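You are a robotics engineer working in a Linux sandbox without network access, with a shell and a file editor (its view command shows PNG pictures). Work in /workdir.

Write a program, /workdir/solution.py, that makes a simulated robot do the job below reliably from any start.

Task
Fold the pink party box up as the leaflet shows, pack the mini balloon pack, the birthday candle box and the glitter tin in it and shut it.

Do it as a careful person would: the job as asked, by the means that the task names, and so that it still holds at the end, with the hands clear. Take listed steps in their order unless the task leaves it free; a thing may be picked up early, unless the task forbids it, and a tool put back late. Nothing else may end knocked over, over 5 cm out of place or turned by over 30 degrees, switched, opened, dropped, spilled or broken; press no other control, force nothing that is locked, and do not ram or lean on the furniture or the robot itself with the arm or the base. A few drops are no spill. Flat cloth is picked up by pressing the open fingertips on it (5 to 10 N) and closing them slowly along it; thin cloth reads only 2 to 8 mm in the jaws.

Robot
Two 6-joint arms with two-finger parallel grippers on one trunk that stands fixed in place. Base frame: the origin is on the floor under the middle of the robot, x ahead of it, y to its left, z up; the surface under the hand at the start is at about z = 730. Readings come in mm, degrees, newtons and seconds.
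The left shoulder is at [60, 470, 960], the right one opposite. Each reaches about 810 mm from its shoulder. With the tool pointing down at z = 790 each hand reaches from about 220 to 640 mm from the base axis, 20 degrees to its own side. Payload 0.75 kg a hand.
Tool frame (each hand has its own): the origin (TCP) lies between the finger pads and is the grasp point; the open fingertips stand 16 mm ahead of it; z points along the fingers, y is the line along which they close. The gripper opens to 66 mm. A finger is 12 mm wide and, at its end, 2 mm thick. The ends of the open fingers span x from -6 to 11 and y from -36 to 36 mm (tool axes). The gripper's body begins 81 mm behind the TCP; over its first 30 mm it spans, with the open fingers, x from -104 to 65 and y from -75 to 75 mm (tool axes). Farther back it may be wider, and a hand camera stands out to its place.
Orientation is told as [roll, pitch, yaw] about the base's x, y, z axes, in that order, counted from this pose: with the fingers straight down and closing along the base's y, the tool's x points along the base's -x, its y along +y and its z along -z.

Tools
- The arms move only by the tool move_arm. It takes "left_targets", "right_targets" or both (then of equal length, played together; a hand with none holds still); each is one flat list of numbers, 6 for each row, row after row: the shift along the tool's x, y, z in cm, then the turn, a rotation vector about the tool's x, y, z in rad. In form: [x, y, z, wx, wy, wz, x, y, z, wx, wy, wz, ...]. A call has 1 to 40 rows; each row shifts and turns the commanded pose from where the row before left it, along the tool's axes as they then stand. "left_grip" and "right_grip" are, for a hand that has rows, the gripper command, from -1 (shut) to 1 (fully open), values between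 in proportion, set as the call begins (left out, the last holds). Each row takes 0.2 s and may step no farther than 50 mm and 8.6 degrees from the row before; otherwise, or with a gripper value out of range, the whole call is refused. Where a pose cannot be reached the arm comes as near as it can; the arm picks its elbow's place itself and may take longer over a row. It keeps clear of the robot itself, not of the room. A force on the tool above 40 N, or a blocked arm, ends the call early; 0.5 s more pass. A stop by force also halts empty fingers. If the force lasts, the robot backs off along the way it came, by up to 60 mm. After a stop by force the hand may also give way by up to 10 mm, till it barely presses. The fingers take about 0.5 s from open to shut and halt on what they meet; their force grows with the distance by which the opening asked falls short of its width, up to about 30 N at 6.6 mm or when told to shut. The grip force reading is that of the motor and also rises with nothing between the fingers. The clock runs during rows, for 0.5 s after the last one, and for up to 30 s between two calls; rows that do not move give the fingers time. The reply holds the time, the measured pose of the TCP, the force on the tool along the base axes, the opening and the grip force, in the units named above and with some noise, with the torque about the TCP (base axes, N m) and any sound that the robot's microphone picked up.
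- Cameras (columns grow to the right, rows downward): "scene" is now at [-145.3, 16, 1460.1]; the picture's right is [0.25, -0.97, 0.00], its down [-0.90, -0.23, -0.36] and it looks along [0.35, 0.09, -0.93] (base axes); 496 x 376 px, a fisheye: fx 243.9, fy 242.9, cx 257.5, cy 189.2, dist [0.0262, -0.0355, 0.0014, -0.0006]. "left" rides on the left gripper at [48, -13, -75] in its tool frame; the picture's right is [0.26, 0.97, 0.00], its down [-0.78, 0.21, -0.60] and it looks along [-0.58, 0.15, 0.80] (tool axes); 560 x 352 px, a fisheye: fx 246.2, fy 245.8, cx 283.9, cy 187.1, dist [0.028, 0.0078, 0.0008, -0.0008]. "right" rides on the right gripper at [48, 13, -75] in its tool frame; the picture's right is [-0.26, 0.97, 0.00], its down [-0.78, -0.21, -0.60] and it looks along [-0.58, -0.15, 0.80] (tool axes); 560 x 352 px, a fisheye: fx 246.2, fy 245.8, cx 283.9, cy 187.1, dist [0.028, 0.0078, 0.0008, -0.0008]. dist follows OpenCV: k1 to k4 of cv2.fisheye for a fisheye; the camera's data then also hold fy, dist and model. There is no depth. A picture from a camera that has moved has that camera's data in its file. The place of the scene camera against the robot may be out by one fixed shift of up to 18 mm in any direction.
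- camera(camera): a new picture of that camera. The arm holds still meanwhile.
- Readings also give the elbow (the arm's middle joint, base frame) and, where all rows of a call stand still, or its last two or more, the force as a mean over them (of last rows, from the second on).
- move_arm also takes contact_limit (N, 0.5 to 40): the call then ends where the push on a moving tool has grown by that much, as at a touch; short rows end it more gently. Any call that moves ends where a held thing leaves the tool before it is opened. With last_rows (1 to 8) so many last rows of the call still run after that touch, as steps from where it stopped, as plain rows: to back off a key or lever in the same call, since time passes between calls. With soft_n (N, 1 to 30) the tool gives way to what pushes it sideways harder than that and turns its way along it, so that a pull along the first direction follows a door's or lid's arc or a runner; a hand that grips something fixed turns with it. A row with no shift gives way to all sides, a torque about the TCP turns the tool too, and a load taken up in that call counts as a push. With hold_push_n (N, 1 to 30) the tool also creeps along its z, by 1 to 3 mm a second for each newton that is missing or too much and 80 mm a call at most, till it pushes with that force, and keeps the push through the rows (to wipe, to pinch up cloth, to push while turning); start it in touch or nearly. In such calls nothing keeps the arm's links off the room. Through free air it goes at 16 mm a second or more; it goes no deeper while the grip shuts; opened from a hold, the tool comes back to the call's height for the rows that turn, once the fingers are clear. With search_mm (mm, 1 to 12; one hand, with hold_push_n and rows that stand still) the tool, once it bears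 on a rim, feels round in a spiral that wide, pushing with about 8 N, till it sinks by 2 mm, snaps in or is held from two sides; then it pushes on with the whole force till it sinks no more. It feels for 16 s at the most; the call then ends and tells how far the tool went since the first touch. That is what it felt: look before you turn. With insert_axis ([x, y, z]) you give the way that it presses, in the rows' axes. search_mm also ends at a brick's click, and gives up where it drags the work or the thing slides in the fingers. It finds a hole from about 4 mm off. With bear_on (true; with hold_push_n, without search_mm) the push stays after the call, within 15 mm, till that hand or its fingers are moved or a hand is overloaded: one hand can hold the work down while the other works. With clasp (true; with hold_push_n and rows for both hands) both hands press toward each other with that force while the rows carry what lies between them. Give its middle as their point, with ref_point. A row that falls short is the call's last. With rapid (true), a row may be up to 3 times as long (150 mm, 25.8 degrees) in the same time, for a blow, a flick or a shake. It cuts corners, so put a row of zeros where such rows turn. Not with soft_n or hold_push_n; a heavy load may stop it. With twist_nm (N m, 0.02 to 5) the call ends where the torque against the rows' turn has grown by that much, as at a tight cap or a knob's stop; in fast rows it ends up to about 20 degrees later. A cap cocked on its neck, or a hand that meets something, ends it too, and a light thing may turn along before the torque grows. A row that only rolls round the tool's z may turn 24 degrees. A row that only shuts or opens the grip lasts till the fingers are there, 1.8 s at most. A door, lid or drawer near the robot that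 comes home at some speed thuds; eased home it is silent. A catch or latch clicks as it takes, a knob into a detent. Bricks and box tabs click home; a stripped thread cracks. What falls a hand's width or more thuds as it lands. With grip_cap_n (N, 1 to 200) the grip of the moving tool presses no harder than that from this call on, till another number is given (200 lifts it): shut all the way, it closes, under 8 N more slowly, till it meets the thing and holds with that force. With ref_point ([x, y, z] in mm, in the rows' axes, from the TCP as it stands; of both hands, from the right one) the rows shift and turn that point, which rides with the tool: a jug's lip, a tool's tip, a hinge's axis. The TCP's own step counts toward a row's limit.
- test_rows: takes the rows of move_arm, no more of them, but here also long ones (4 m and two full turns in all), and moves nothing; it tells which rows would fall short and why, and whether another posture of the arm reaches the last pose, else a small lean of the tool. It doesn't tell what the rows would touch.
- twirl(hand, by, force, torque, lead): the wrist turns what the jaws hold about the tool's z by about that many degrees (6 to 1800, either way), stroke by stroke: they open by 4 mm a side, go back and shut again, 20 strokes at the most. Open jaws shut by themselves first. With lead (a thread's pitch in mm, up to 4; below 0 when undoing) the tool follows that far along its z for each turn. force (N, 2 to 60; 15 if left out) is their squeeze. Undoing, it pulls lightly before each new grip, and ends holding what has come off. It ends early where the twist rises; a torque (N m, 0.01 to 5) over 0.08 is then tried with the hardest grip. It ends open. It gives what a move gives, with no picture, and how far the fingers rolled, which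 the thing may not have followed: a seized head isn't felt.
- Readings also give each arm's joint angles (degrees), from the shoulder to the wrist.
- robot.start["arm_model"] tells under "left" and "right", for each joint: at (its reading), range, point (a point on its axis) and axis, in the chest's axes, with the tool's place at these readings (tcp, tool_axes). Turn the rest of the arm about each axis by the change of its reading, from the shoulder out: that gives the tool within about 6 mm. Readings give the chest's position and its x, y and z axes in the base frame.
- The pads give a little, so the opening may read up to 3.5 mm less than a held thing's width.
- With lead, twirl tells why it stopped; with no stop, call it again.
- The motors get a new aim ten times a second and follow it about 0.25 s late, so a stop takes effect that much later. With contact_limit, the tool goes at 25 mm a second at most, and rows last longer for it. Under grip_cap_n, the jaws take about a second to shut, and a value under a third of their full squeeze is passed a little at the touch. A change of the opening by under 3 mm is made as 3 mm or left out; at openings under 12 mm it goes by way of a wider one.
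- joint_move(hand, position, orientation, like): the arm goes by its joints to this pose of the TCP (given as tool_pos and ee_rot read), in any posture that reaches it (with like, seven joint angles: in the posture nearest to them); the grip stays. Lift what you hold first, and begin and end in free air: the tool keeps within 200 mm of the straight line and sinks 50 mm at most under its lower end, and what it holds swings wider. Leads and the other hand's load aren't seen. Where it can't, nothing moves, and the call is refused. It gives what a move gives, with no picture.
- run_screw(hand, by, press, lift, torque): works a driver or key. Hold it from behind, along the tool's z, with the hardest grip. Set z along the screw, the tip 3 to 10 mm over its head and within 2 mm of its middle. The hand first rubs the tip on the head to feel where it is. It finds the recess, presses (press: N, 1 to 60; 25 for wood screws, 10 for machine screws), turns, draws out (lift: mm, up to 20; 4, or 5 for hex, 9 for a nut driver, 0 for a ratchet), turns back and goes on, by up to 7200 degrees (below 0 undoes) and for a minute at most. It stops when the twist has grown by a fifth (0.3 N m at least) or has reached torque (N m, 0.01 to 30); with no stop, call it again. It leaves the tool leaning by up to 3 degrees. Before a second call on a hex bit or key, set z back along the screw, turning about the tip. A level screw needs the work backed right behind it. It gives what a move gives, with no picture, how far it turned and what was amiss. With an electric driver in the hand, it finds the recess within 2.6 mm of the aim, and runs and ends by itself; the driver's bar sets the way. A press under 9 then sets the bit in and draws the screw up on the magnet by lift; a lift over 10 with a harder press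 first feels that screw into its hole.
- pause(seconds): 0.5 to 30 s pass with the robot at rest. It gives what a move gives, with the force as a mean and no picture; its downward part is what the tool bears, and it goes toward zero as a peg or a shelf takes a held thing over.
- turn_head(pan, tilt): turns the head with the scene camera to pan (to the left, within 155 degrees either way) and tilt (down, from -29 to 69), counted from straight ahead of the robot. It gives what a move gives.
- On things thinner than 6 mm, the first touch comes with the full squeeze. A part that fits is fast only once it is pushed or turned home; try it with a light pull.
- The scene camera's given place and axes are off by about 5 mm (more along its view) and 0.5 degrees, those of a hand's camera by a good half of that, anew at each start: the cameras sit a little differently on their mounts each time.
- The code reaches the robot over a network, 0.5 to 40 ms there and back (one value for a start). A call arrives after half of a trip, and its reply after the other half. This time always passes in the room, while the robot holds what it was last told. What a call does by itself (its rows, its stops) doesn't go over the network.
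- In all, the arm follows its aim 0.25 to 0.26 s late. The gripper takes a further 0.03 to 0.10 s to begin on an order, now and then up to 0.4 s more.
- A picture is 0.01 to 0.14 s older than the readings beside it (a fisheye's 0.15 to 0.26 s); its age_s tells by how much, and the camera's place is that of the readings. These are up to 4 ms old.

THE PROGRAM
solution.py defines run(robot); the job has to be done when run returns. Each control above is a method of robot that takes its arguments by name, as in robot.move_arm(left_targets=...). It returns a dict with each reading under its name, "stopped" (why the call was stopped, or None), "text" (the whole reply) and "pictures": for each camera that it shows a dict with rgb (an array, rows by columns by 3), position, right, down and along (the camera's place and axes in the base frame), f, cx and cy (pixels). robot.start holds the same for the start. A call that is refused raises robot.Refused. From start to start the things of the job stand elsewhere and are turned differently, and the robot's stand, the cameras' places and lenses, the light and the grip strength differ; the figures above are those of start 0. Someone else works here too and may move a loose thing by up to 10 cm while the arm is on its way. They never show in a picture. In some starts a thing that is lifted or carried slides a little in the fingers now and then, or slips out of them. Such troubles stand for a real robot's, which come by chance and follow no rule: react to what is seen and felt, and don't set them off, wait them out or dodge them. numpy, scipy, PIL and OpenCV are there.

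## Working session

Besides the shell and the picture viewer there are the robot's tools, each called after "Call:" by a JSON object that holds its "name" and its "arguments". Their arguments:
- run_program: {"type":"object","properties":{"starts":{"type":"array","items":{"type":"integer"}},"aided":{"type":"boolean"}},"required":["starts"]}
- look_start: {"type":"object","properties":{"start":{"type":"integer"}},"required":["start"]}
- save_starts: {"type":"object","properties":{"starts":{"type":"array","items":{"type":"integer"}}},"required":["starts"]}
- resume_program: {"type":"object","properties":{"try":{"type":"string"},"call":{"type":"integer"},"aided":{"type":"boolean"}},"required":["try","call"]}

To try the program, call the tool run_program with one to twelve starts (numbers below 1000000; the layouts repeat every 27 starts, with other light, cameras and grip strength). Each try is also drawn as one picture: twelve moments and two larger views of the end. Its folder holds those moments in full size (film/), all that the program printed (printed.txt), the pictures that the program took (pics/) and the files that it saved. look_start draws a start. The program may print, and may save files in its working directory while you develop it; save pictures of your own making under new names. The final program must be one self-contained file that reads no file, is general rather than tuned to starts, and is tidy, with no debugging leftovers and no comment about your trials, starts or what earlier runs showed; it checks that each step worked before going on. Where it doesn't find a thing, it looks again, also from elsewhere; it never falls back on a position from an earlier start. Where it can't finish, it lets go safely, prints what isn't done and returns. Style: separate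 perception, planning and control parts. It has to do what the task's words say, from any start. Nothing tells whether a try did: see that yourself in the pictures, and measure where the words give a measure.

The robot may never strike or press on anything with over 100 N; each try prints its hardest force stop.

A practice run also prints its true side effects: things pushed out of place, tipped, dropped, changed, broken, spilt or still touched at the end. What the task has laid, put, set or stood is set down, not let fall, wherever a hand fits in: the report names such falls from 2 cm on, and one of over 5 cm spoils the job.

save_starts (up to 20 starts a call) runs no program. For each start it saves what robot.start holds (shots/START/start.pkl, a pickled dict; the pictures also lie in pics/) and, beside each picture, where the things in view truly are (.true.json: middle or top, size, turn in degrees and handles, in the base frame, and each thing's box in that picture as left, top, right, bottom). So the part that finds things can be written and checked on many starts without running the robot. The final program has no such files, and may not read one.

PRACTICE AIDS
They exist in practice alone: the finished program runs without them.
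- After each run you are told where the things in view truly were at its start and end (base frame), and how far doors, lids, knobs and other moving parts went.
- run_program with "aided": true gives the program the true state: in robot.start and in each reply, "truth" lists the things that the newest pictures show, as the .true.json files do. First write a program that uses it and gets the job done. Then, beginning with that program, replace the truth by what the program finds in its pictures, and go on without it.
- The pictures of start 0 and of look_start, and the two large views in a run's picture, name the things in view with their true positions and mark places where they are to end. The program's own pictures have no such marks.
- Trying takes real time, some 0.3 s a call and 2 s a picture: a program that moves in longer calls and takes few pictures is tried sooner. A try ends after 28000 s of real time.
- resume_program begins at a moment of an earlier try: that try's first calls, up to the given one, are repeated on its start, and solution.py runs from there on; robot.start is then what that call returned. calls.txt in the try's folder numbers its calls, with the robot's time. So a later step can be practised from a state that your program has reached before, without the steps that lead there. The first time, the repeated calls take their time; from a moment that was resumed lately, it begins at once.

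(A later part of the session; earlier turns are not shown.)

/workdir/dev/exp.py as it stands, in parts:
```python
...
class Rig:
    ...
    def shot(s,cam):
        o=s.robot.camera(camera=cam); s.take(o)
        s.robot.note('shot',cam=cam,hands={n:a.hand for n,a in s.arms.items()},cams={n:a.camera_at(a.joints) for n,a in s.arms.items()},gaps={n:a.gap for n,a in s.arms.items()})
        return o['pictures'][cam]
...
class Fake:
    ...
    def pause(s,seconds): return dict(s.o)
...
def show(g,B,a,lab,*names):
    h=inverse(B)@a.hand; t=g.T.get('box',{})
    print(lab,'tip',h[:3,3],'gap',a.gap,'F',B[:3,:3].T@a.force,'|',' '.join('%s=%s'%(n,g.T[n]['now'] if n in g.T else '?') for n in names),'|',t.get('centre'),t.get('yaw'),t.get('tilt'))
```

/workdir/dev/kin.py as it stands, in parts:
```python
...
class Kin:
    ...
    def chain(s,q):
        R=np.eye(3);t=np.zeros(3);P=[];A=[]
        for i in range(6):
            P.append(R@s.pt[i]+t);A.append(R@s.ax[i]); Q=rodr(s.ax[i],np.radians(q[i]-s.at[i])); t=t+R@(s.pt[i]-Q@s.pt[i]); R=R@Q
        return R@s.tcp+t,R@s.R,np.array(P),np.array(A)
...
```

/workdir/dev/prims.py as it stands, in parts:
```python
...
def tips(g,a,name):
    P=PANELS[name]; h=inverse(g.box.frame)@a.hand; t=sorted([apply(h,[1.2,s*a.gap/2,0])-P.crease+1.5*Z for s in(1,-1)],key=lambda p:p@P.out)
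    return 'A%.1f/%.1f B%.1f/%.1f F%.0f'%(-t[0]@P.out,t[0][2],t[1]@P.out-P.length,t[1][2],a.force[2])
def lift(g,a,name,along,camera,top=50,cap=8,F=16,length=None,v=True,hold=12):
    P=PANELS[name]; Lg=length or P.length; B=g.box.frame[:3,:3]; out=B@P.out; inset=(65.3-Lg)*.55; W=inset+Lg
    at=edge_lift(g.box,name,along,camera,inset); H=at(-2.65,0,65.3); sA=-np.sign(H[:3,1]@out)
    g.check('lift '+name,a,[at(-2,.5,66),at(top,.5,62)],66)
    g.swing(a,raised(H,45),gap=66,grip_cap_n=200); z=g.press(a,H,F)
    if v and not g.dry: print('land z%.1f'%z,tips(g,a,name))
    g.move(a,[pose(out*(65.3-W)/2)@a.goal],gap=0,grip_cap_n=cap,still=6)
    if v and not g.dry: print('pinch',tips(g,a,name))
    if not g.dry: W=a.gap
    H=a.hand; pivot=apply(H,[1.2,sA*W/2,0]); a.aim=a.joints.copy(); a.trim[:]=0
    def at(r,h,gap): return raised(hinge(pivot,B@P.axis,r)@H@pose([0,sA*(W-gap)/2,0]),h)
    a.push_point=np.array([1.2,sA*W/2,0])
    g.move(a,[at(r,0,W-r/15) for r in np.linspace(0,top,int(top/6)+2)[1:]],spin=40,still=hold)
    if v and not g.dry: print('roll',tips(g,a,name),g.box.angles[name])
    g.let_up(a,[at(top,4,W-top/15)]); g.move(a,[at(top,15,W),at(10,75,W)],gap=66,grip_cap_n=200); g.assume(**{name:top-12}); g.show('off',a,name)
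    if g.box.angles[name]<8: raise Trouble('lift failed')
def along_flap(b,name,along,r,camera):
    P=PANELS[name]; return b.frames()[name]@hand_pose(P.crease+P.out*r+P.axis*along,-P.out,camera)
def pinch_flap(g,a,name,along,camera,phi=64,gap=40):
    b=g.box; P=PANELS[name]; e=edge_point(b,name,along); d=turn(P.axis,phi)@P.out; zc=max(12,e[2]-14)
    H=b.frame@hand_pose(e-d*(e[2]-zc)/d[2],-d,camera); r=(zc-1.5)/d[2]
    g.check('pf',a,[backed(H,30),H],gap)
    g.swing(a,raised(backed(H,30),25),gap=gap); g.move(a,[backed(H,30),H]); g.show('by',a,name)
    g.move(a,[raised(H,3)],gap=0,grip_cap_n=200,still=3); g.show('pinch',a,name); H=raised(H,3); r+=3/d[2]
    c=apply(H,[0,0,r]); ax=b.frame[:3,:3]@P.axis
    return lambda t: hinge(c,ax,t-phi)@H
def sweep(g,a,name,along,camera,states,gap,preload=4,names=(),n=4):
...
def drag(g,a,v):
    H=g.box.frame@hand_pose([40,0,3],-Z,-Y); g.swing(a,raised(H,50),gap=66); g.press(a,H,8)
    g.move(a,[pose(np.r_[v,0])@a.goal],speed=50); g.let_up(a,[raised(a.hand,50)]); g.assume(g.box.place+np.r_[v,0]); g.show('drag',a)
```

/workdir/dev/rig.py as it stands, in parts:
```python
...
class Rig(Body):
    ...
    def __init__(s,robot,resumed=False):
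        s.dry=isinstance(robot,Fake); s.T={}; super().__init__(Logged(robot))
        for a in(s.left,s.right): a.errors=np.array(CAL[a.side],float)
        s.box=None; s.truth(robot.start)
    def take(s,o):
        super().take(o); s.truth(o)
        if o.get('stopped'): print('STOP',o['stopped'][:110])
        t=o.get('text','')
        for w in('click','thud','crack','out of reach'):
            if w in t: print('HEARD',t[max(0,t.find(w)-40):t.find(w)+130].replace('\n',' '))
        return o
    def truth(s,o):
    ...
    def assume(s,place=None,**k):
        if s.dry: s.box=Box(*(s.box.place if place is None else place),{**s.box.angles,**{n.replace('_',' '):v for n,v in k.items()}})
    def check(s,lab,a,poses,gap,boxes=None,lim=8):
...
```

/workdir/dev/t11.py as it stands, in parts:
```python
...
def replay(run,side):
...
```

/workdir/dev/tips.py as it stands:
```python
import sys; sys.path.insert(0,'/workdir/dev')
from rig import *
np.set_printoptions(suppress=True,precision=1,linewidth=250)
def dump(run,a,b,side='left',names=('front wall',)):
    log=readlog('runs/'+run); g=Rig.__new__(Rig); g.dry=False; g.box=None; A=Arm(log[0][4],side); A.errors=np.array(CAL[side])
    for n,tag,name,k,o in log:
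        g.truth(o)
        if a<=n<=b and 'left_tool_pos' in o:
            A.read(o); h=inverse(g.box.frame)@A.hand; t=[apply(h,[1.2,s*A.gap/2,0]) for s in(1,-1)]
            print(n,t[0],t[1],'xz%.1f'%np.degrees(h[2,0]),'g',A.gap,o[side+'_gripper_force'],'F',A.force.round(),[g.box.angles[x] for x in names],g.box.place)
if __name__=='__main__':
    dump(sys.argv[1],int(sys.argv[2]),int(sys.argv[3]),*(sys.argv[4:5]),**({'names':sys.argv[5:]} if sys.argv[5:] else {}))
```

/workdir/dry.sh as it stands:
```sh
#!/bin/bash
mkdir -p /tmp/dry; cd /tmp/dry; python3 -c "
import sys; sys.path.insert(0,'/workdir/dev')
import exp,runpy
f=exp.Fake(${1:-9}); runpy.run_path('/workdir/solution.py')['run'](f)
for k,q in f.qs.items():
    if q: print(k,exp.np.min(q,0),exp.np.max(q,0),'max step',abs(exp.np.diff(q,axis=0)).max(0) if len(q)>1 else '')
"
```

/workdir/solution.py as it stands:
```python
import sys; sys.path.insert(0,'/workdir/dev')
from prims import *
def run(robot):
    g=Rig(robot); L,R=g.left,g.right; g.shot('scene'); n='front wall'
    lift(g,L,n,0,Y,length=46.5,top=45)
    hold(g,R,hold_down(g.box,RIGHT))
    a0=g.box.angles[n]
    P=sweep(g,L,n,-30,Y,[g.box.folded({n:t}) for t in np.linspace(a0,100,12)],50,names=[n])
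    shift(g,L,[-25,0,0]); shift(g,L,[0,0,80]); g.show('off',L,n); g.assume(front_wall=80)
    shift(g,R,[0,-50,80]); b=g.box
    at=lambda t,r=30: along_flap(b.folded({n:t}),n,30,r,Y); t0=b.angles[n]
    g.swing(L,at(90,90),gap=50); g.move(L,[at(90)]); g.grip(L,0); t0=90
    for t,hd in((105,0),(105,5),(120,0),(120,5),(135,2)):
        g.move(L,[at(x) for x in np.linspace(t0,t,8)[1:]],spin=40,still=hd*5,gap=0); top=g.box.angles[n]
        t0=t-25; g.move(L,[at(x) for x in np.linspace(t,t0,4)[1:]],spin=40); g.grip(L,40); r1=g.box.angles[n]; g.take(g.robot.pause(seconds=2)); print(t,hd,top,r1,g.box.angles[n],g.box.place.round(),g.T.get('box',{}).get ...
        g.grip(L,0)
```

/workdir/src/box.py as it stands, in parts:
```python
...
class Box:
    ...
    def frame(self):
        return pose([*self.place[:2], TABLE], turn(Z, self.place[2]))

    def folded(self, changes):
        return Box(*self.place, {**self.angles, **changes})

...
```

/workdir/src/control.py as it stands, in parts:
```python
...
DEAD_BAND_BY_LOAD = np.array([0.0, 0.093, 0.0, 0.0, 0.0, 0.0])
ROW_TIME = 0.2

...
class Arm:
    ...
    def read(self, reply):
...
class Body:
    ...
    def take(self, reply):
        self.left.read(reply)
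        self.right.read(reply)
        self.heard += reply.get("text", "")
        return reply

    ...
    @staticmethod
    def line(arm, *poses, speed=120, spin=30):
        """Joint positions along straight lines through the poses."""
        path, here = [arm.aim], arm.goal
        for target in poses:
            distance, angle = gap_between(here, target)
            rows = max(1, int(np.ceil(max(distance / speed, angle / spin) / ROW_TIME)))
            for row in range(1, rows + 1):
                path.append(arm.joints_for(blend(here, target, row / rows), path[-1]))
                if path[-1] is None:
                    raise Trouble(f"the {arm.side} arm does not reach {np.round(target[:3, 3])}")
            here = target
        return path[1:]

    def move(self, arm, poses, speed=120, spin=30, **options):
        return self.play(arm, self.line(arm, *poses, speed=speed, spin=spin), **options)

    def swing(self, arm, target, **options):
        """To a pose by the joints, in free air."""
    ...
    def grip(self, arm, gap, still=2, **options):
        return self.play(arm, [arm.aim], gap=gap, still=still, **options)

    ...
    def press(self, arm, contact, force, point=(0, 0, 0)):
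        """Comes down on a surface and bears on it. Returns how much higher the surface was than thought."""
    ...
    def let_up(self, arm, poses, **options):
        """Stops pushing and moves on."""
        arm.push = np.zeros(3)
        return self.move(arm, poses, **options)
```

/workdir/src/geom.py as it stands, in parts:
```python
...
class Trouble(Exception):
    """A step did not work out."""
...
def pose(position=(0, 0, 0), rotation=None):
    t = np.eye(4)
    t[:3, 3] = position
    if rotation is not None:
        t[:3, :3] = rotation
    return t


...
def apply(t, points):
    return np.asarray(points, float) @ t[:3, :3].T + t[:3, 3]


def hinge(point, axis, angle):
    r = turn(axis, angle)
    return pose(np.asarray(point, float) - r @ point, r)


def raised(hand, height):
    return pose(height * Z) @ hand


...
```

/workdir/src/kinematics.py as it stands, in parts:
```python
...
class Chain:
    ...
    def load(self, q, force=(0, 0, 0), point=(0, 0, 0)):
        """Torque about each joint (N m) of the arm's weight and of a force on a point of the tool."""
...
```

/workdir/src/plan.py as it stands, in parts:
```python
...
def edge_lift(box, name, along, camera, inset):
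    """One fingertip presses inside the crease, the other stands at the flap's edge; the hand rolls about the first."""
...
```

```bash
cd /workdir && sed -i 's/n,0,Y,length/n,0,-Y,length/; s/n,-30,Y,/n,25,-Y,/; s/n,30,r,Y)/n,30,r,-Y)/' solution.py && ./dry.sh | cut -c1-150 | head -4
```

```text
lift front wall f-/floor:-16 f-/table:1 f+/table:1 f+/fw:3 | arms 293 | q [ 33.  24.  93.  -3.  26. 108.] [ 49.  45. 127.  23.  82. 137.]
hold f+/row:-16 f-/row:-16 f+/table:-0 f-/table:-0 | arms 43 | q [ 57.  59.  63.  33.  33. -58.] [ 57.  59.  63.  33.  33. -58.]
sweep front wall f+/fw:-26 f-/floor:2 f+/table:5 f-/table:5 f-/fw:6 | arms 57 | q [ 38.  21. 119.   1.  27. 124.] [ 45.  23. 129.   1.  36. 130.]
105 0 80 80 80 [358. 220.  -2.] 0
```

Call:
{"name": "run_program", "arguments": {"starts": [9], "aided": true}}

```text
start 9: the program crashed; ended at 35 s after 25 calls; force stops 0; side effects: partybox right side is still touched; picture: runs/027_start9/film.png
truly, at the start (base frame, mm): pink party box middle [358.0, 220.0, 731.0], turned -92.0 degrees; mini balloon pack middle [347.0, -141.0, 747.0], turned 90.0 degrees; pink party box inside top [362.0, 220.0, 733.0], turned -92.0 degrees; birthday candle box middle [517.0, -151.0, 747.0], turned 83.0 degrees; glitter tin middle [432.0, -146.0, 747.0], turned 86.0 degrees; pink party box back wall middle [437.0, 218.0, 731.0], turned to -0.0 degrees (shut 90.0, open 0.0); pink party box right back ear middle [433.0, 116.0, 731.0], turned to 0.0 degrees (shut 90.0, open 0.0); pink party box front wall middle [280.0, 222.0, 731.0], turned to 0.0 degrees (shut 90.0, open 0.0); pink party box right outer wall middle [355.0, 109.0, 731.0], turned to -0.0 degrees (shut 90.0, open 0.0); pink party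 box left back ear middle [439.0, 320.0, 731.0], turned to 0.0 degrees (shut 90.0, open 0.0); pink party box left outer wall middle [362.0, 331.0, 731.0], turned to -0.0 degrees (shut 90.0, open 0.0); pink party box lid middle [515.0, 215.0, 731.0], turned to -0.0 degrees (shut 90.0, open 0.0); pink party box right wall top middle [354.0, 78.0, 731.0], turned to -0.0 degrees (shut 90.0, open 0.0); pink party box right front ear middle [278.0, 120.0, 731.0], turned to -0.0 degrees (shut 90.0, open 0.0); pink party box left wall top middle [362.0, 362.0, 731.0], turned to -0.0 degrees (shut 90.0, open 0.0); pink party box right lid wing middle [513.0, 124.0, 731.0], turned to 0.0 degrees (shut 90.0, open 0.0)
truly, at the end (base frame, mm): pink party box middle [399.0, 209.0, 731.0], turned -109.0 degrees; mini balloon pack middle [347.0, -141.0, 747.0], turned 90.0 degrees; pink party box inside top [402.0, 208.0, 733.0], turned -109.0 degrees; birthday candle box middle [517.0, -151.0, 747.0], turned 83.0 degrees; glitter tin middle [432.0, -146.0, 747.0], turned 86.0 degrees; pink party box right outer wall middle [362.0, 104.0, 731.0], turned to -0.0 degrees (shut 90.0, open 0.0); pink party box right wall top middle [352.0, 75.0, 731.0], turned to 0.3 degrees (shut 90.0, open 0.0); pink party box right inner wall middle [342.0, 47.0, 732.0], turned to -0.0 degrees (shut 90.0, open 0.0); pink party box right front ear middle [293.0, 137.0, 741.0], turned to -0.1 degrees (shut 90.0, open 0.0); pink party box right back ear middle [438.0, 87.0, 732.0], turned to 1.3 degrees (shut 90.0, open 0.0); pink party box front wall middle [326.0, 234.0, 741.0], turned to 20.7 degrees (shut 90.0, open 0.0); pink party box back wall middle [473.0, 183.0, 731.0], turned to 0.0 degrees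 (shut 90.0, open 0.0); pink party box left front ear middle [361.0, 331.0, 741.0], turned to 0.0 degrees (shut 90.0, open 0.0); pink party box right lid wing middle [516.0, 70.0, 732.0], turned to 1.4 degrees (shut 90.0, open 0.0); pink party box left outer wall middle [435.0, 314.0, 732.0], turned to 0.0 degrees (shut 90.0, open 0.0); pink party box lid middle [546.0, 157.0, 732.0], turned to 0.0 degrees (shut 90.0, open 0.0)
truly, parts that move: pink party box back wall turns from 90 (shut) to 0 (open) degrees: -0 at the start, -0 to 0.3 on the way, 0 at the end; pink party box right back ear turns from 90 (shut) to 0 (open) degrees: 0 at the start, 0 to 2.8 on the way, 1.3 at the end; pink party box front wall turns from 90 (shut) to 0 (open) degrees: 0 at the start, 0 to 40.9 on the way, 20.7 at the end; pink party box right outer wall turns from 90 (shut) to 0 (open) degrees: -0 at the start, -0 to 3 on the way, -0 at the end; pink party box left back ear turns from 90 (shut) to 0 (open) degrees: 0 at the start, 0 to 0.1 on the way, 0.1 at the end; pink party box left outer wall turns from 90 (shut) to 0 (open) degrees: -0 at the start, -0 to 0.2 on the way, 0 at the end; pink party box lid turns from 90 (shut) to 0 (open) degrees: -0 at the start, -0 to -0 on the way, 0 at the end; pink party box right wall top turns from 90 (shut) to 0 (open) degrees: -0 at the start, -0 to 0.3 on the way, 0.3 at the end
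land z0.7 A11.4/3.6 B-1.2/0.7 F15
pinch A9.3/3.4 B-9.1/0.9 F12
roll A-8.8/12.3 B-45.4/13.7 F7 21.7
off [-71.0 1.1 81.4] e [0.3 0.3 -0.6] g66 F [7 -5 -4] fw=22 [355 220 -2] t0
hold1.3 [0.9 -113.5 8.3] e [0.9 1.5 -0.0] g0 F [-4 -5 11]  [355 220 -2] t0
by [-89.3 25.5 5.2] e [-2.4 0.3 0.2] g50 F [-8 5 10] fw=7 [355 220 -2] t0
sw [-75.4 25.1 19.6] e [-5.1 1.5 -3.1] g50 F [-3 1 -8] fw=29 [360 219 -4] t0
sw [-71.0 22.5 32.7] e [-7.6 1.7 -5.5] g51 F [-8 2 -4] fw=39 [373 216 -9] t3
sw [-70.1 16.8 38.6] e [-5.0 0.6 -2.4] g50 F [-10 3 3] fw=41 [398 209 -19] t2
off [-92.0 14.2 117.1] e [-0.7 -1.1 -3.8] g50 F [-0 1 -5] fw=21 [399 209 -19] t0
Traceback (most recent call last):
  File "solution.py", line 10, in run
    shift(g,R,[0,-50,80]); b=g.box
    ~~~~~^^^^^^^^^^^^^^^^
  File "/workdir/dev/prims.py", line 43, in shift
    def shift(g,a,v,**k): g.let_up(a,[pose(g.box.frame[:3,:3]@np.array(v,float))@a.goal],**k)
                          ~~~~~~~~^^^^^^^^^^^^^^^^^^^^^^^^^^^^^^^^^^^^^^^^^^^^^^^^^^^^^^^^^^^
  File "/workdir/src/control.py", line 188, in let_up
    return self.move(arm, poses, **options)
           ~~~~~~~~~^^^^^^^^^^^^^^^^^^^^^^^
  File "/workdir/src/control.py", line 144, in move
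    return self.play(arm, self.line(arm, *poses, speed=speed, spin=spin), **options)
           ~~~~~~~~~^^^^^^^^^^^^^^^^^^^^^^^^^^^^^^^^^^^^^^^^^^^^^^^^^^^^^^^^^^^^^^^^
  File "/workdir/src/control.py", line 123, in play
    reply = self.take(self.robot.move_arm(**{arm.side + "_targets": rows}, **options))
                      ~~~~~~~~~~~~~~~~~~~^^^^^^^^^^^^^^^^^^^^^^^^^^^^^^^^^^^^^^^^^^^^
  File "/workdir/dev/base.py", line 21, in call
    o=getattr(s._r,name)(**k); s._put(name,k,o); return o
Refused: row 1 steps farther than a row can; nothing moved
```

```bash
cd /workdir
cat > dev/t12.py <<'E'
from t11 import *
for r,ns in(('027_start9',range(3,11)),('026_start9',range(11,17))):
    for d in replay(r,'left'):
        if d[0] in ns: print(r[:3],d[0],d[1],d[3][1:3],d[4].round(),d[5].round(1))
E
python3 dev/t12.py; sed -n '/def drive/,/def row_to/p' src/control.py; sed -n '/def press/,$p' src/control.py
```

```text
027 3 [-0.56  0.62 -0.08  0.26 -0.11 -0.87] [5.12 2.31] [ 2. -1.  4.] 44.6
027 4 [ 0.63  0.63  0.81 -0.25 -0.27  0.08] [5.29 1.92] [-4.  5.  3.] 7.7
027 5 [ 0.31  0.45  0.85  0.18 -0.14 -0.14] [5.35 1.88] [-7.  6.  7.] 2.4
027 6 [ 0.36 -0.31  0.45 -0.02 -0.27  0.16] [5.35 1.88] [-5.  3. 15.] 2.2
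027 7 [-0.37 -0.18 -0.78 -0.18 -0.2  -0.  ] [5.33 1.87] [ 5. -2. 12.] 2.2
027 8 [ 0.19  0.64  0.16 -0.18 -0.03 -0.11] [7.02 2.05] [-5.  2.  7.] 9.6
027 9 [ 0.19  1.95 -0.   -0.31 -0.51 -0.53] [7.   2.12] [ 6. -4. -6.] 21.2
027 10 [-0.45  1.52 -0.29  0.35  0.28 -0.67] [5.29 2.67] [ 7. -5. -4.] 81.1
026 11 [ 0.28  0.03  0.63  0.06  0.62 -0.36] [5.87 2.18] [-6.  6. 11.] 2.6
026 12 [ 0.28 -0.92  0.21 -0.01  0.41 -0.36] [5.87 2.18] [-2.  2. 22.] 2.4
026 13 [ 0.24 -0.26  0.12  0.09  0.25 -0.35] [5.87 2.18] [-3.  4. 13.] 2.4
026 14 [-0.13  0.08 -0.3  -0.13 -0.09  0.09] [5.79 2.14] [ 3. -3.  7.] 2.5
026 15 [ 0.35 -0.59  0.82  0.47  1.36  0.26] [7.62 2.34] [-11.   6.  20.] 16.7
026 16 [ 0.35  1.72  0.35 -0.26 -0.1   0.01] [7.62 2.38] [ 4. -2. -5.] 23.1
    def drive(self, q):
        """The row that takes the joints to q, given their sag and their friction."""
        self.lead = np.clip(self.lead + (q - self.aim) / 0.15, -1, 1)
        self.aim = q
        weight, load = self.chain.load(q), self.chain.load(q, -self.push, apply(TIP, self.push_point))
        if self.push.any():
            self.lead[1] = np.sign(weight - load)[1]
        band = DEAD_BAND + DEAD_BAND_BY_LOAD * np.abs(weight)
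        return self.row_to(self.chain.forward(q + self.trim - SAG * load + band * self.lead))

    def row_to(self, command):
    def press(self, arm, contact, force, point=(0, 0, 0)):
        """Comes down on a surface and bears on it. Returns how much higher the surface was than thought."""
        self.glide(arm, contact)
        arm.push, arm.push_point = -force * Z, np.array(point, float)
        self.play(arm, [arm.aim])
        height = (apply(arm.hand, point) - apply(contact, point))[2]
        if abs(height) > 0.7:
            self.move(arm, [raised(contact, height)])
        return height

    def let_up(self, arm, poses, **options):
        """Stops pushing and moves on."""
        arm.push = np.zeros(3)
        return self.move(arm, poses, **options)
```

```bash
cd /workdir && python3 - <<'E'
s=open('src/control.py').read()
s=s.replace("self.chain.load(q, -self.push, apply","self.chain.load(q, -PUSH_GAIN * self.push, apply").replace("ROW_TIME = 0.2","PUSH_GAIN = 1.3\nROW_TIME = 0.2")
s=s.replace('''        arm.push = np.zeros(3)
        return self.move(arm, poses, **options)''','''        arm.push = np.zeros(3)
        return self.move(arm, poses, **options)''')
s=s.replace("def line(arm, *poses, speed=120, spin=30)","def line(arm, *poses, speed=110, spin=30)").replace("def move(self, arm, poses, speed=120","def move(self, arm, poses, speed=110")
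open('src/control.py','w').write(s)
s=open('dev/prims.py').read()
s=s[:s.index("def lift(")]+'''def lift(g,a,name,along,camera,top=50,cap=8,F=20,length=None,v=True,hold=8,theta=0):
    P=PANELS[name]; Lg=length or P.length; B=g.box.frame[:3,:3]; out=B@P.out; th=np.radians(theta)
    inset=min(10,(65.3-Lg*np.cos(th))*.55); h=Lg*np.sin(th); W=inset+Lg*np.cos(th)-h*.09
    at=edge_lift(g.box,name,along,camera,inset); H=at(-2.65,0,65.3); sA=-np.sign(H[:3,1]@out)
    g.check('lift '+name,a,[at(-2,.5,66),at(top,.5,62)],66)
    g.swing(a,raised(H,45+h),gap=66,grip_cap_n=200); z=g.press(a,H,F)
    if v and not g.dry: print('land z%.1f'%z,tips(g,a,name))
    g.move(a,[pose(out*(65.3-W)/2)@a.goal],gap=0,grip_cap_n=cap,still=6)
    if v and not g.dry: print('pinch',tips(g,a,name),a.gap)
    if not g.dry: W=a.gap
    H=a.hand; pivot=apply(H,[1.2,sA*W/2,0]); a.aim=a.joints.copy(); a.trim[:]=0
    def at(r): return hinge(pivot,B@P.axis,r)@H@pose([0,sA*inset*(np.cos(th)-np.cos(th+np.radians(r*1.1)))/2,0])
    a.push_point=np.array([1.2,sA*W/2,0])
    g.move(a,[at(r) for r in np.linspace(0,top,int(top/6)+2)[1:]],spin=40,still=hold)
    if v and not g.dry: print('roll',tips(g,a,name),a.gap,g.box.angles[name])
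    g.move(a,[at(r) for r in np.linspace(top,top-18,4)[1:]],spin=40); E=a.goal
    g.let_up(a,[raised(E,5)]); g.move(a,[raised(E,12),raised(E,60)],gap=66,grip_cap_n=200); g.assume(**{name:theta+top-15}); g.show('off',a,name)
    if g.box.angles[name]<8: raise Trouble('lift failed')
'''+s[s.index("def along_flap"):]
open('dev/prims.py','w').write(s)
E
cat > solution.py <<'E'
import sys; sys.path.insert(0,'/workdir/dev')
from prims import *
def run(robot):
    g=Rig(robot); L,R=g.left,g.right; g.shot('scene'); n='front wall'
    lift(g,L,n,0,-Y,length=46.5,top=45)
    lift(g,L,n,30,-Y,top=45,theta=g.box.angles[n],cap=10)
    b=g.box; at=lambda t,r=30: along_flap(b.folded({n:t}),n,30,r,-Y)
    g.swing(L,at(85,90),gap=66); g.move(L,[at(85)]); g.grip(L,0); t0=85; g.show('pinch',L,n)
    for t,hd in((105,0),(105,5),(120,0),(120,5),(135,2)):
        g.move(L,[at(x) for x in np.linspace(t0,t,8)[1:]],spin=40,still=hd*5,gap=0); top=g.box.angles[n]
        t0=t-25; g.move(L,[at(x) for x in np.linspace(t,t0,4)[1:]],spin=40); g.grip(L,40); r1=g.box.angles[n]; g.take(g.robot.pause(seconds=2)); print(t,hd,top,r1,g.box.angles[n],g.box.place.round(),g.T.get('box',{}).get('tilt'))
        g.grip(L,0)
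E
./dry.sh | cut -c1-150 | head -4
```

```text
lift front wall f-/floor:-16 f-/table:1 f+/table:1 f+/fw:3 | arms 293 | q [ 33.  24.  93.  -3.  26. 108.] [ 49.  45. 127.  23.  81. 137.]
lift front wall f-/floor:-15 f-/table:1 f+/table:1 | arms 319 | q [ 30.  22.  97.  -3.  23. 105.] [ 45.  43. 131.  21.  80. 134.]
105 0 60 60 60 [358. 220.  -2.] 0
105 5 60 60 60 [358. 220.  -2.] 0
```

Call:
{"name": "run_program", "arguments": {"starts": [9], "aided": true}}

```text
start 9: the program ran to its end; ended at 94 s after 51 calls; force stops 0; side effects: none; picture: runs/028_start9/film.png
truly, at the start (base frame, mm): pink party box middle [358.0, 220.0, 731.0], turned -92.0 degrees; mini balloon pack middle [347.0, -141.0, 747.0], turned 90.0 degrees; pink party box inside top [362.0, 220.0, 733.0], turned -92.0 degrees; birthday candle box middle [517.0, -151.0, 747.0], turned 83.0 degrees; glitter tin middle [432.0, -146.0, 747.0], turned 86.0 degrees; pink party box back wall middle [437.0, 218.0, 731.0], turned to -0.0 degrees (shut 90.0, open 0.0); pink party box right back ear middle [433.0, 116.0, 731.0], turned to 0.0 degrees (shut 90.0, open 0.0); pink party box front wall middle [280.0, 222.0, 731.0], turned to 0.0 degrees (shut 90.0, open 0.0); pink party box right outer wall middle [355.0, 109.0, 731.0], turned to -0.0 degrees (shut 90.0, open 0.0); pink party box left back ear middle [439.0, 320.0, 731.0], turned to 0.0 degrees (shut 90.0, open 0.0); pink party box left outer wall middle [362.0, 331.0, 731.0], turned to -0.0 degrees (shut 90.0, open 0.0); pink party box lid middle [515.0, 215.0, 731.0], turned to -0.0 degrees (shut 90.0, open 0.0); pink party box right wall top middle [354.0, 78.0, 731.0], turned to -0.0 degrees (shut 90.0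, open 0.0); pink party box right front ear middle [278.0, 120.0, 731.0], turned to -0.0 degrees (shut 90.0, open 0.0); pink party box left wall top middle [362.0, 362.0, 731.0], turned to -0.0 degrees (shut 90.0, open 0.0); pink party box right lid wing middle [513.0, 124.0, 731.0], turned to 0.0 degrees (shut 90.0, open 0.0)
truly, at the end (base frame, mm): pink party box middle [350.0, 221.0, 732.0], turned -92.0 degrees; mini balloon pack middle [347.0, -141.0, 747.0], turned 90.0 degrees; pink party box inside top [354.0, 221.0, 733.0], turned -92.0 degrees; birthday candle box middle [517.0, -151.0, 747.0], turned 83.0 degrees; glitter tin middle [432.0, -146.0, 747.0], turned 86.0 degrees; pink party box front wall middle [275.0, 224.0, 746.0], turned to 32.8 degrees (shut 90.0, open 0.0); pink party box left front ear middle [281.0, 326.0, 746.0], turned to 0.0 degrees (shut 90.0, open 0.0); pink party box left outer wall middle [354.0, 332.0, 732.0], turned to 0.1 degrees (shut 90.0, open 0.0); pink party box left wall top middle [356.0, 363.0, 732.0], turned to -0.0 degrees (shut 90.0, open 0.0); pink party box back wall middle [429.0, 217.0, 732.0], turned to -0.1 degrees (shut 90.0, open 0.0); pink party box left back ear middle [432.0, 320.0, 732.0], turned to 0.1 degrees (shut 90.0, open 0.0); pink party box right front ear middle [272.0, 122.0, 746.0], turned to 0.0 degrees (shut 90.0, open 0.0); pink party box left inner wall middle [357.0, 393.0, 732.0], turned to -0.0 degrees (shut 90.0, open 0.0); pink party box right outer wall middle [345.0, 110.0, 732.0], turned to 0.0 degrees (shut 90.0, open 0.0); pink party box right back ear middle [423.0, 115.0, 732.0], turned to 0.1 degrees (shut 90.0, open 0.0); pink party box right wall top middle [344.0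, 79.0, 732.0], turned to -0.0 degrees (shut 90.0, open 0.0)
truly, parts that move: pink party box back wall turns from 90 (shut) to 0 (open) degrees: -0 at the start, -0.1 to 0.6 on the way, -0.1 at the end; pink party box right back ear turns from 90 (shut) to 0 (open) degrees: 0 at the start, 0 to 0.1 on the way, 0.1 at the end; pink party box front wall turns from 90 (shut) to 0 (open) degrees: 0 at the start, 0 to 73.5 on the way, 32.8 at the end; pink party box right outer wall turns from 90 (shut) to 0 (open) degrees: -0 at the start, -0 to 0.1 on the way, 0 at the end; pink party box left back ear turns from 90 (shut) to 0 (open) degrees: 0 at the start, 0 to 0.1 on the way, 0.1 at the end; pink party box left outer wall turns from 90 (shut) to 0 (open) degrees: -0 at the start, -0 to 0.3 on the way, 0.1 at the end; pink party box lid turns from 90 (shut) to 0 (open) degrees: -0 at the start, -0 to -0 on the way, -0 at the end; pink party box right wall top turns from 90 (shut) to 0 (open) degrees: -0 at the start, -0 to -0 on the way, -0 at the end
land z0.6 A11.8/3.4 B-1.6/0.7 F22
pinch A10.5/3.4 B-9.3/0.7 F20 57.0
roll A10.5/4.5 B-28.8/38.1 F25 50.4 54.2
STOP stopped in row 1 (left hand): the held thing left the tool; the commanded pose is now the measured one
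off [-71.7 1.3 72.8] e [-0.5 1.2 -2.0] g66 F [-1 1 -6] fw=26 [356 220 -2] t0
land z0.9 A8.4/3.9 B1.7/0.9 F22
pinch A2.8/3.2 B-4.4/0.6 F23 54.3
roll A3.2/4.4 B-25.0/34.8 F27 45.6 73.5
STOP stopped in row 1 (left hand): the held thing left the tool; the commanded pose is now the measured one
off [-71.4 28.7 74.4] e [-0.0 -0.3 0.6] g66 F [-1 1 -6] fw=37 [350 221 -2] t0
pinch [-55.7 31.1 30.5] e [-1.6 1.1 -0.9] g0 F [1 -2 2] fw=33 [350 221 -2] t0
105 0 32.8 32.8 32.8 [350. 221.  -2.] 0
105 5 32.8 32.8 32.8 [350. 221.  -2.] 0
120 0 32.8 32.8 32.8 [350. 221.  -2.] 0
120 5 32.8 32.8 32.8 [350. 221.  -2.] 0
135 2 32.8 32.8 32.8 [350. 221.  -2.] 0
```

```bash
cd /workdir
python3 - <<'E'
s=open('dev/prims.py').read()
s=s.replace("g.let_up(a,[raised(E,5)]); g.move(a,[raised(E,12),raised(E,60)],gap=66,grip_cap_n=200)","g.let_up(a,[raised(E,6),raised(E,14),raised(E,60)],gap=66,grip_cap_n=200)")
open('dev/prims.py','w').write(s)
E
cat > solution.py <<'E'
import sys; sys.path.insert(0,'/workdir/dev')
from prims import *
def run(robot):
    g=Rig(robot); L,R=g.left,g.right; g.shot('scene'); n='front wall'
    drag(g,L,[58,0])
    lift(g,L,n,0,Y,length=46.5,top=50,v=False)
    at=pinch_flap(g,L,n,30,Y); t0=64
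    for t,hd in((90,0),(90,8),(110,0),(130,0),(130,0),(144,0),(144,10)):
        g.move(L,[at(x) for x in np.linspace(t0,t,12)[1:]],spin=35,still=hd*5,gap=0); top=g.box.angles[n]
        t0=max(62,.62*(t-10)); g.move(L,[at(x) for x in np.linspace(t,t0,12)[1:]],spin=35); g.grip(L,44); r1=g.box.angles[n]; g.take(g.robot.pause(seconds=2)); print(t,hd,top,r1,g.box.angles[n],g.box.place.round(),g.T.get('box',{}).get('tilt'))
        g.grip(L,0)
E
./dry.sh | cut -c1-150 | sed -n '1,3p;$p'
```

```text
lift front wall f+/floor:-15 f+/table:0 f-/table:1 f-/fw:3 | arms 264 | q [ 29.  29.  71.  -2.  31. -71.] [ 43.  56. 117.  22.  97. -50.]
pf f+/fw:7 | arms 276 | q [ 53.  14. 137. -76.  19.  20.] [ 55.  21. 139. -64.  22.  31.]
90 0 35 35 35 [416. 220.  -2.] 0
left [ 25.6   8.5  71.9 -81.9  17.4 -75.2] [ 55.1  59.  139.7  21.4  98.5 122.4] max step [ 4.3  6.   6.9 25.4  7.7 28.1]
```

Call:
{"name": "run_program", "arguments": {"starts": [9], "aided": true}}

```text
start 9: the program crashed; ended at 27 s after 16 calls; force stops 0; side effects: none; picture: runs/029_start9/film.png
truly, at the start (base frame, mm): pink party box middle [358.0, 220.0, 731.0], turned -92.0 degrees; mini balloon pack middle [347.0, -141.0, 747.0], turned 90.0 degrees; pink party box inside top [362.0, 220.0, 733.0], turned -92.0 degrees; birthday candle box middle [517.0, -151.0, 747.0], turned 83.0 degrees; glitter tin middle [432.0, -146.0, 747.0], turned 86.0 degrees; pink party box back wall middle [437.0, 218.0, 731.0], turned to -0.0 degrees (shut 90.0, open 0.0); pink party box right back ear middle [433.0, 116.0, 731.0], turned to 0.0 degrees (shut 90.0, open 0.0); pink party box front wall middle [280.0, 222.0, 731.0], turned to 0.0 degrees (shut 90.0, open 0.0); pink party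 box right outer wall middle [355.0, 109.0, 731.0], turned to -0.0 degrees (shut 90.0, open 0.0); pink party box left back ear middle [439.0, 320.0, 731.0], turned to 0.0 degrees (shut 90.0, open 0.0); pink party box left outer wall middle [362.0, 331.0, 731.0], turned to -0.0 degrees (shut 90.0, open 0.0); pink party box lid middle [515.0, 215.0, 731.0], turned to -0.0 degrees (shut 90.0, open 0.0); pink party box right wall top middle [354.0, 78.0, 731.0], turned to -0.0 degrees (shut 90.0, open 0.0); pink party box right front ear middle [278.0, 120.0, 731.0], turned to -0.0 degrees (shut 90.0, open 0.0); pink party box left wall top middle [362.0, 362.0, 731.0], turned to -0.0 degrees (shut 90.0, open 0.0); pink party box right lid wing middle [513.0, 124.0, 731.0], turned to 0.0 degrees (shut 90.0, open 0.0)
truly, at the end (base frame, mm): pink party box middle [401.0, 214.0, 732.0], turned -92.0 degrees; mini balloon pack middle [347.0, -141.0, 747.0], turned 90.0 degrees; pink party box inside top [405.0, 214.0, 733.0], turned -92.0 degrees; birthday candle box middle [517.0, -151.0, 747.0], turned 83.0 degrees; glitter tin middle [432.0, -146.0, 747.0], turned 86.0 degrees; pink party box front wall middle [323.0, 218.0, 732.0], turned to 0.7 degrees (shut 90.0, open 0.0); pink party box right front ear middle [320.0, 115.0, 732.0], turned to 0.5 degrees (shut 90.0, open 0.0); pink party box left front ear middle [328.0, 320.0, 732.0], turned to 0.3 degrees (shut 90.0, open 0.0); pink party box right outer wall middle [397.0, 103.0, 732.0], turned to 0.2 degrees (shut 90.0, open 0.0); pink party box left outer wall middle [406.0, 325.0, 732.0], turned to 0.4 degrees (shut 90.0, open 0.0); pink party box back wall middle [481.0, 211.0, 732.0], turned to -0.1 degrees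 (shut 90.0, open 0.0); pink party box right wall top middle [395.0, 73.0, 732.0], turned to -0.0 degrees (shut 90.0, open 0.0); pink party box left wall top middle [408.0, 356.0, 732.0], turned to -0.0 degrees (shut 90.0, open 0.0); pink party box right back ear middle [475.0, 109.0, 732.0], turned to 0.3 degrees (shut 90.0, open 0.0); pink party box left back ear middle [483.0, 313.0, 732.0], turned to 0.1 degrees (shut 90.0, open 0.0); pink party box right inner wall middle [394.0, 43.0, 732.0], turned to -0.0 degrees (shut 90.0, open 0.0)
truly, parts that move: pink party box back wall turns from 90 (shut) to 0 (open) degrees: -0 at the start, -0.1 to -0 on the way, -0.1 at the end; pink party box right back ear turns from 90 (shut) to 0 (open) degrees: 0 at the start, 0 to 0.3 on the way, 0.3 at the end; pink party box front wall turns from 90 (shut) to 0 (open) degrees: 0 at the start, 0 to 0.7 on the way, 0.7 at the end; pink party box right outer wall turns from 90 (shut) to 0 (open) degrees: -0 at the start, -0 to 0.2 on the way, 0.2 at the end; pink party box left back ear turns from 90 (shut) to 0 (open) degrees: 0 at the start, 0 to 0.1 on the way, 0.1 at the end; pink party box left outer wall turns from 90 (shut) to 0 (open) degrees: -0 at the start, -0 to 0.4 on the way, 0.4 at the end; pink party box lid turns from 90 (shut) to 0 (open) degrees: -0 at the start, -0 to 0.1 on the way, 0 at the end; pink party box right wall top turns from 90 (shut) to 0 (open) degrees: -0 at the start, -0 to -0 on the way, -0 at the end
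drag [48.4 -0.1 55.0] e [1.7 1.4 1.6] g66 F [1 1 -5]  [404 217 -2] t0
off [-72.2 1.4 75.5] e [-2.1 -1.5 -1.0] g66 F [-1 -0 -6] fw=1 [401 214 -2] t0
Traceback (most recent call last):
  File "solution.py", line 6, in run
    lift(g,L,n,0,Y,length=46.5,top=50,v=False)
    ~~~~^^^^^^^^^^^^^^^^^^^^^^^^^^^^^^^^^^^^^^
  File "/workdir/dev/prims.py", line 22, in lift
    if g.box.angles[name]<8: raise Trouble('lift failed')
                             ^^^^^^^^^^^^^^^^^^^^^^^^^^^^
geom.Trouble: lift failed
```

```bash
cd /workdir && python3 dev/tips.py 029_start9 9 16 | cut -c1-110; python3 dev/tips.py 028_start9 4 10 | cut -c1-110
```

```text
9 [-41.4   0.8  47.3] [-107.3    0.6   44.3] xz0.1 g 66.0 0.0 F [ 6. -6. -4.] [0.0] [403.6 217.   -1.9]
10 [-45.7  -0.9  11.5] [-111.6   -0.3    8.6] xz0.2 g 66.0 0.0 F [-6.  4.  4.] [0.0] [403.6 217.   -1.9]
11 [-40.4   2.5   3.5] [-106.3    2.1    0.8] xz-0.3 g 66.0 0.0 F [-8.  6.  8.] [0.0] [403.6 217.   -1.9]
12 [-40.2   2.5   3.1] [-106.2    2.     0.5] xz0.0 g 66.0 0.1 F [-8.  6. 24.] [0.0] [403.6 217.   -1.9]
13 [-42.3   2.5   3.1] [-99.    2.1   0.5] xz-0.1 g 56.7 5.7 F [ 2.  0. 24.] [0.1] [397.6 217.1  -1.8]
14 [-48.5   4.    6.6] [-48.5   4.    6.6] xz0.6 g 0.0 23.3 F [-1.  1.  7.] [0.2] [391.5 218.   -2.3]
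15 [-51.6   5.6   3.7] [-51.6   5.6   3.7] xz1.0 g 0.0 23.7 F [ 9. -4.  5.] [0.2] [383.7 220.4  -2.5]
16 [-43.6   3.1  59.3] [-100.8    2.1   91.7] xz0.6 g 65.7 0.1 F [-1. -0. -6.] [0.7] [401.3 214.4  -2.5]
4 [-112.3   -0.7    6.7] [-46.4  -1.4   9.8] xz-0.2 g 66.0 0.0 F [-4.  5.  3.] [0.0] [358.3 220.1  -1.7]
5 [-105.5   -0.6    0.8] [-39.6  -0.1   3.7] xz-0.2 g 66.0 0.1 F [-6.  6.  8.] [0.0] [358.3 220.1  -1.7]
6 [-105.7   -0.7    0.7] [-39.7   0.1   3.4] xz-0.3 g 66.0 0.1 F [-5.  5. 22.] [0.0] [358.3 220.1  -1.7]
7 [-98.   -0.6   0.7] [-41.    0.    3.4] xz0.0 g 57.0 7.8 F [ 4. -1. 20.] [0.2] [351.5 220.   -1.8]
8 [-78.5   0.   38.1] [-41.    0.3   4.5] xz-0.3 g 50.4 7.1 F [-9.  6. 25.] [54.2] [351.5 220.   -1.8]
9 [-90.4   0.3  25.4] [-43.5   0.7   3.9] xz-0.3 g 51.6 11.1 F [ 3. -0. 24.] [32.0] [351.7 220.   -1.7]
10 [-88.2   0.1  26. ] [-57.4   0.8  11.8] xz-0.7 g 33.9 0.1 F [ 2. -1. -0.] [26.2] [356.2 220.   -2.4]
```

```bash
cd /workdir && python3 - <<'E'
s=open('dev/prims.py').read()
s=s.replace("hold=8,theta=0):","hold=2,theta=0,err=None):").replace("inset=min(10,(65.3-Lg*np.cos(th))*.55)","inset=min(9,(65.3-Lg*np.cos(th))*.47)")
s=s.replace("H=at(-2.65,0,65.3);","H=at(-2.65+(err[2] if err is not None else 0),0,65.3); H=H if err is None else pose([err[0],err[1],0])@H;")
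s=s.replace("    if v and not g.dry: print('roll'","""    if err is not None:
        if not g.dry: print(along,cap,np.round(err,1),p1,'|',p2,'|',g.box.angles[name],round(a.gap-W,1))
        g.move(a,[at(0)]); g.let_up(a,[raised(a.goal,8),raised(a.goal,30)],gap=66,grip_cap_n=200); return
    if v and not g.dry: print('roll'""")
s=s.replace("    if v and not g.dry: print('land z","    p1=tips(g,a,name)\n    if v and not g.dry: print('land z").replace("    if v and not g.dry: print('pinch',tips","    p2=tips(g,a,name)+' g%.1f'%g.last.get('left_gripper_force',0)\n    if v and not g.dry: print('pinch',tips")
open('dev/prims.py','w').write(s)
s=open('dev/rig.py').read()
s=s.replace("super().take(o); s.truth(o)","super().take(o); s.truth(o); s.last=o").replace("s.T={}; super()","s.T={}; s.last={}; super()")
open('dev/rig.py','w').write(s)
E
cat > solution.py <<'E'
import sys; sys.path.insert(0,'/workdir/dev')
from prims import *
def run(robot):
    g=Rig(robot); L,R=g.left,g.right; g.shot('scene'); n='front wall'; rng=np.random.default_rng(1)
    for i in range(20):
        if g.box.place[0]<362: drag(g,L,[45,0]); g.shot('scene')
        notch=i%4==3
        lift(g,L,n,0 if notch else 30,-Y,length=46.5 if notch else None,top=11,v=False,cap=(8,10,13,11)[i%4],err=rng.uniform(-1,1,3)*[1,1.5,.35])
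E
./dry.sh | cut -c1-150 | sed -n '1,1p;$p'
```

```text
lift front wall f-/floor:-0 f+/table:1 f-/table:3 f-/fw:4 f+/fw:6 | arms 317 | q [ 35.  25. 115.  -2.  27. 114.] [ 40.  29. 125.   9.  43. 128.]
left [32.6 13.5 87.1 -3.8 25.  37.9] [ 45.1  39.7 127.2   8.7  80.6 133.8] max step [4.8 4.4 8.8 7.2 7.3 8.7]
```

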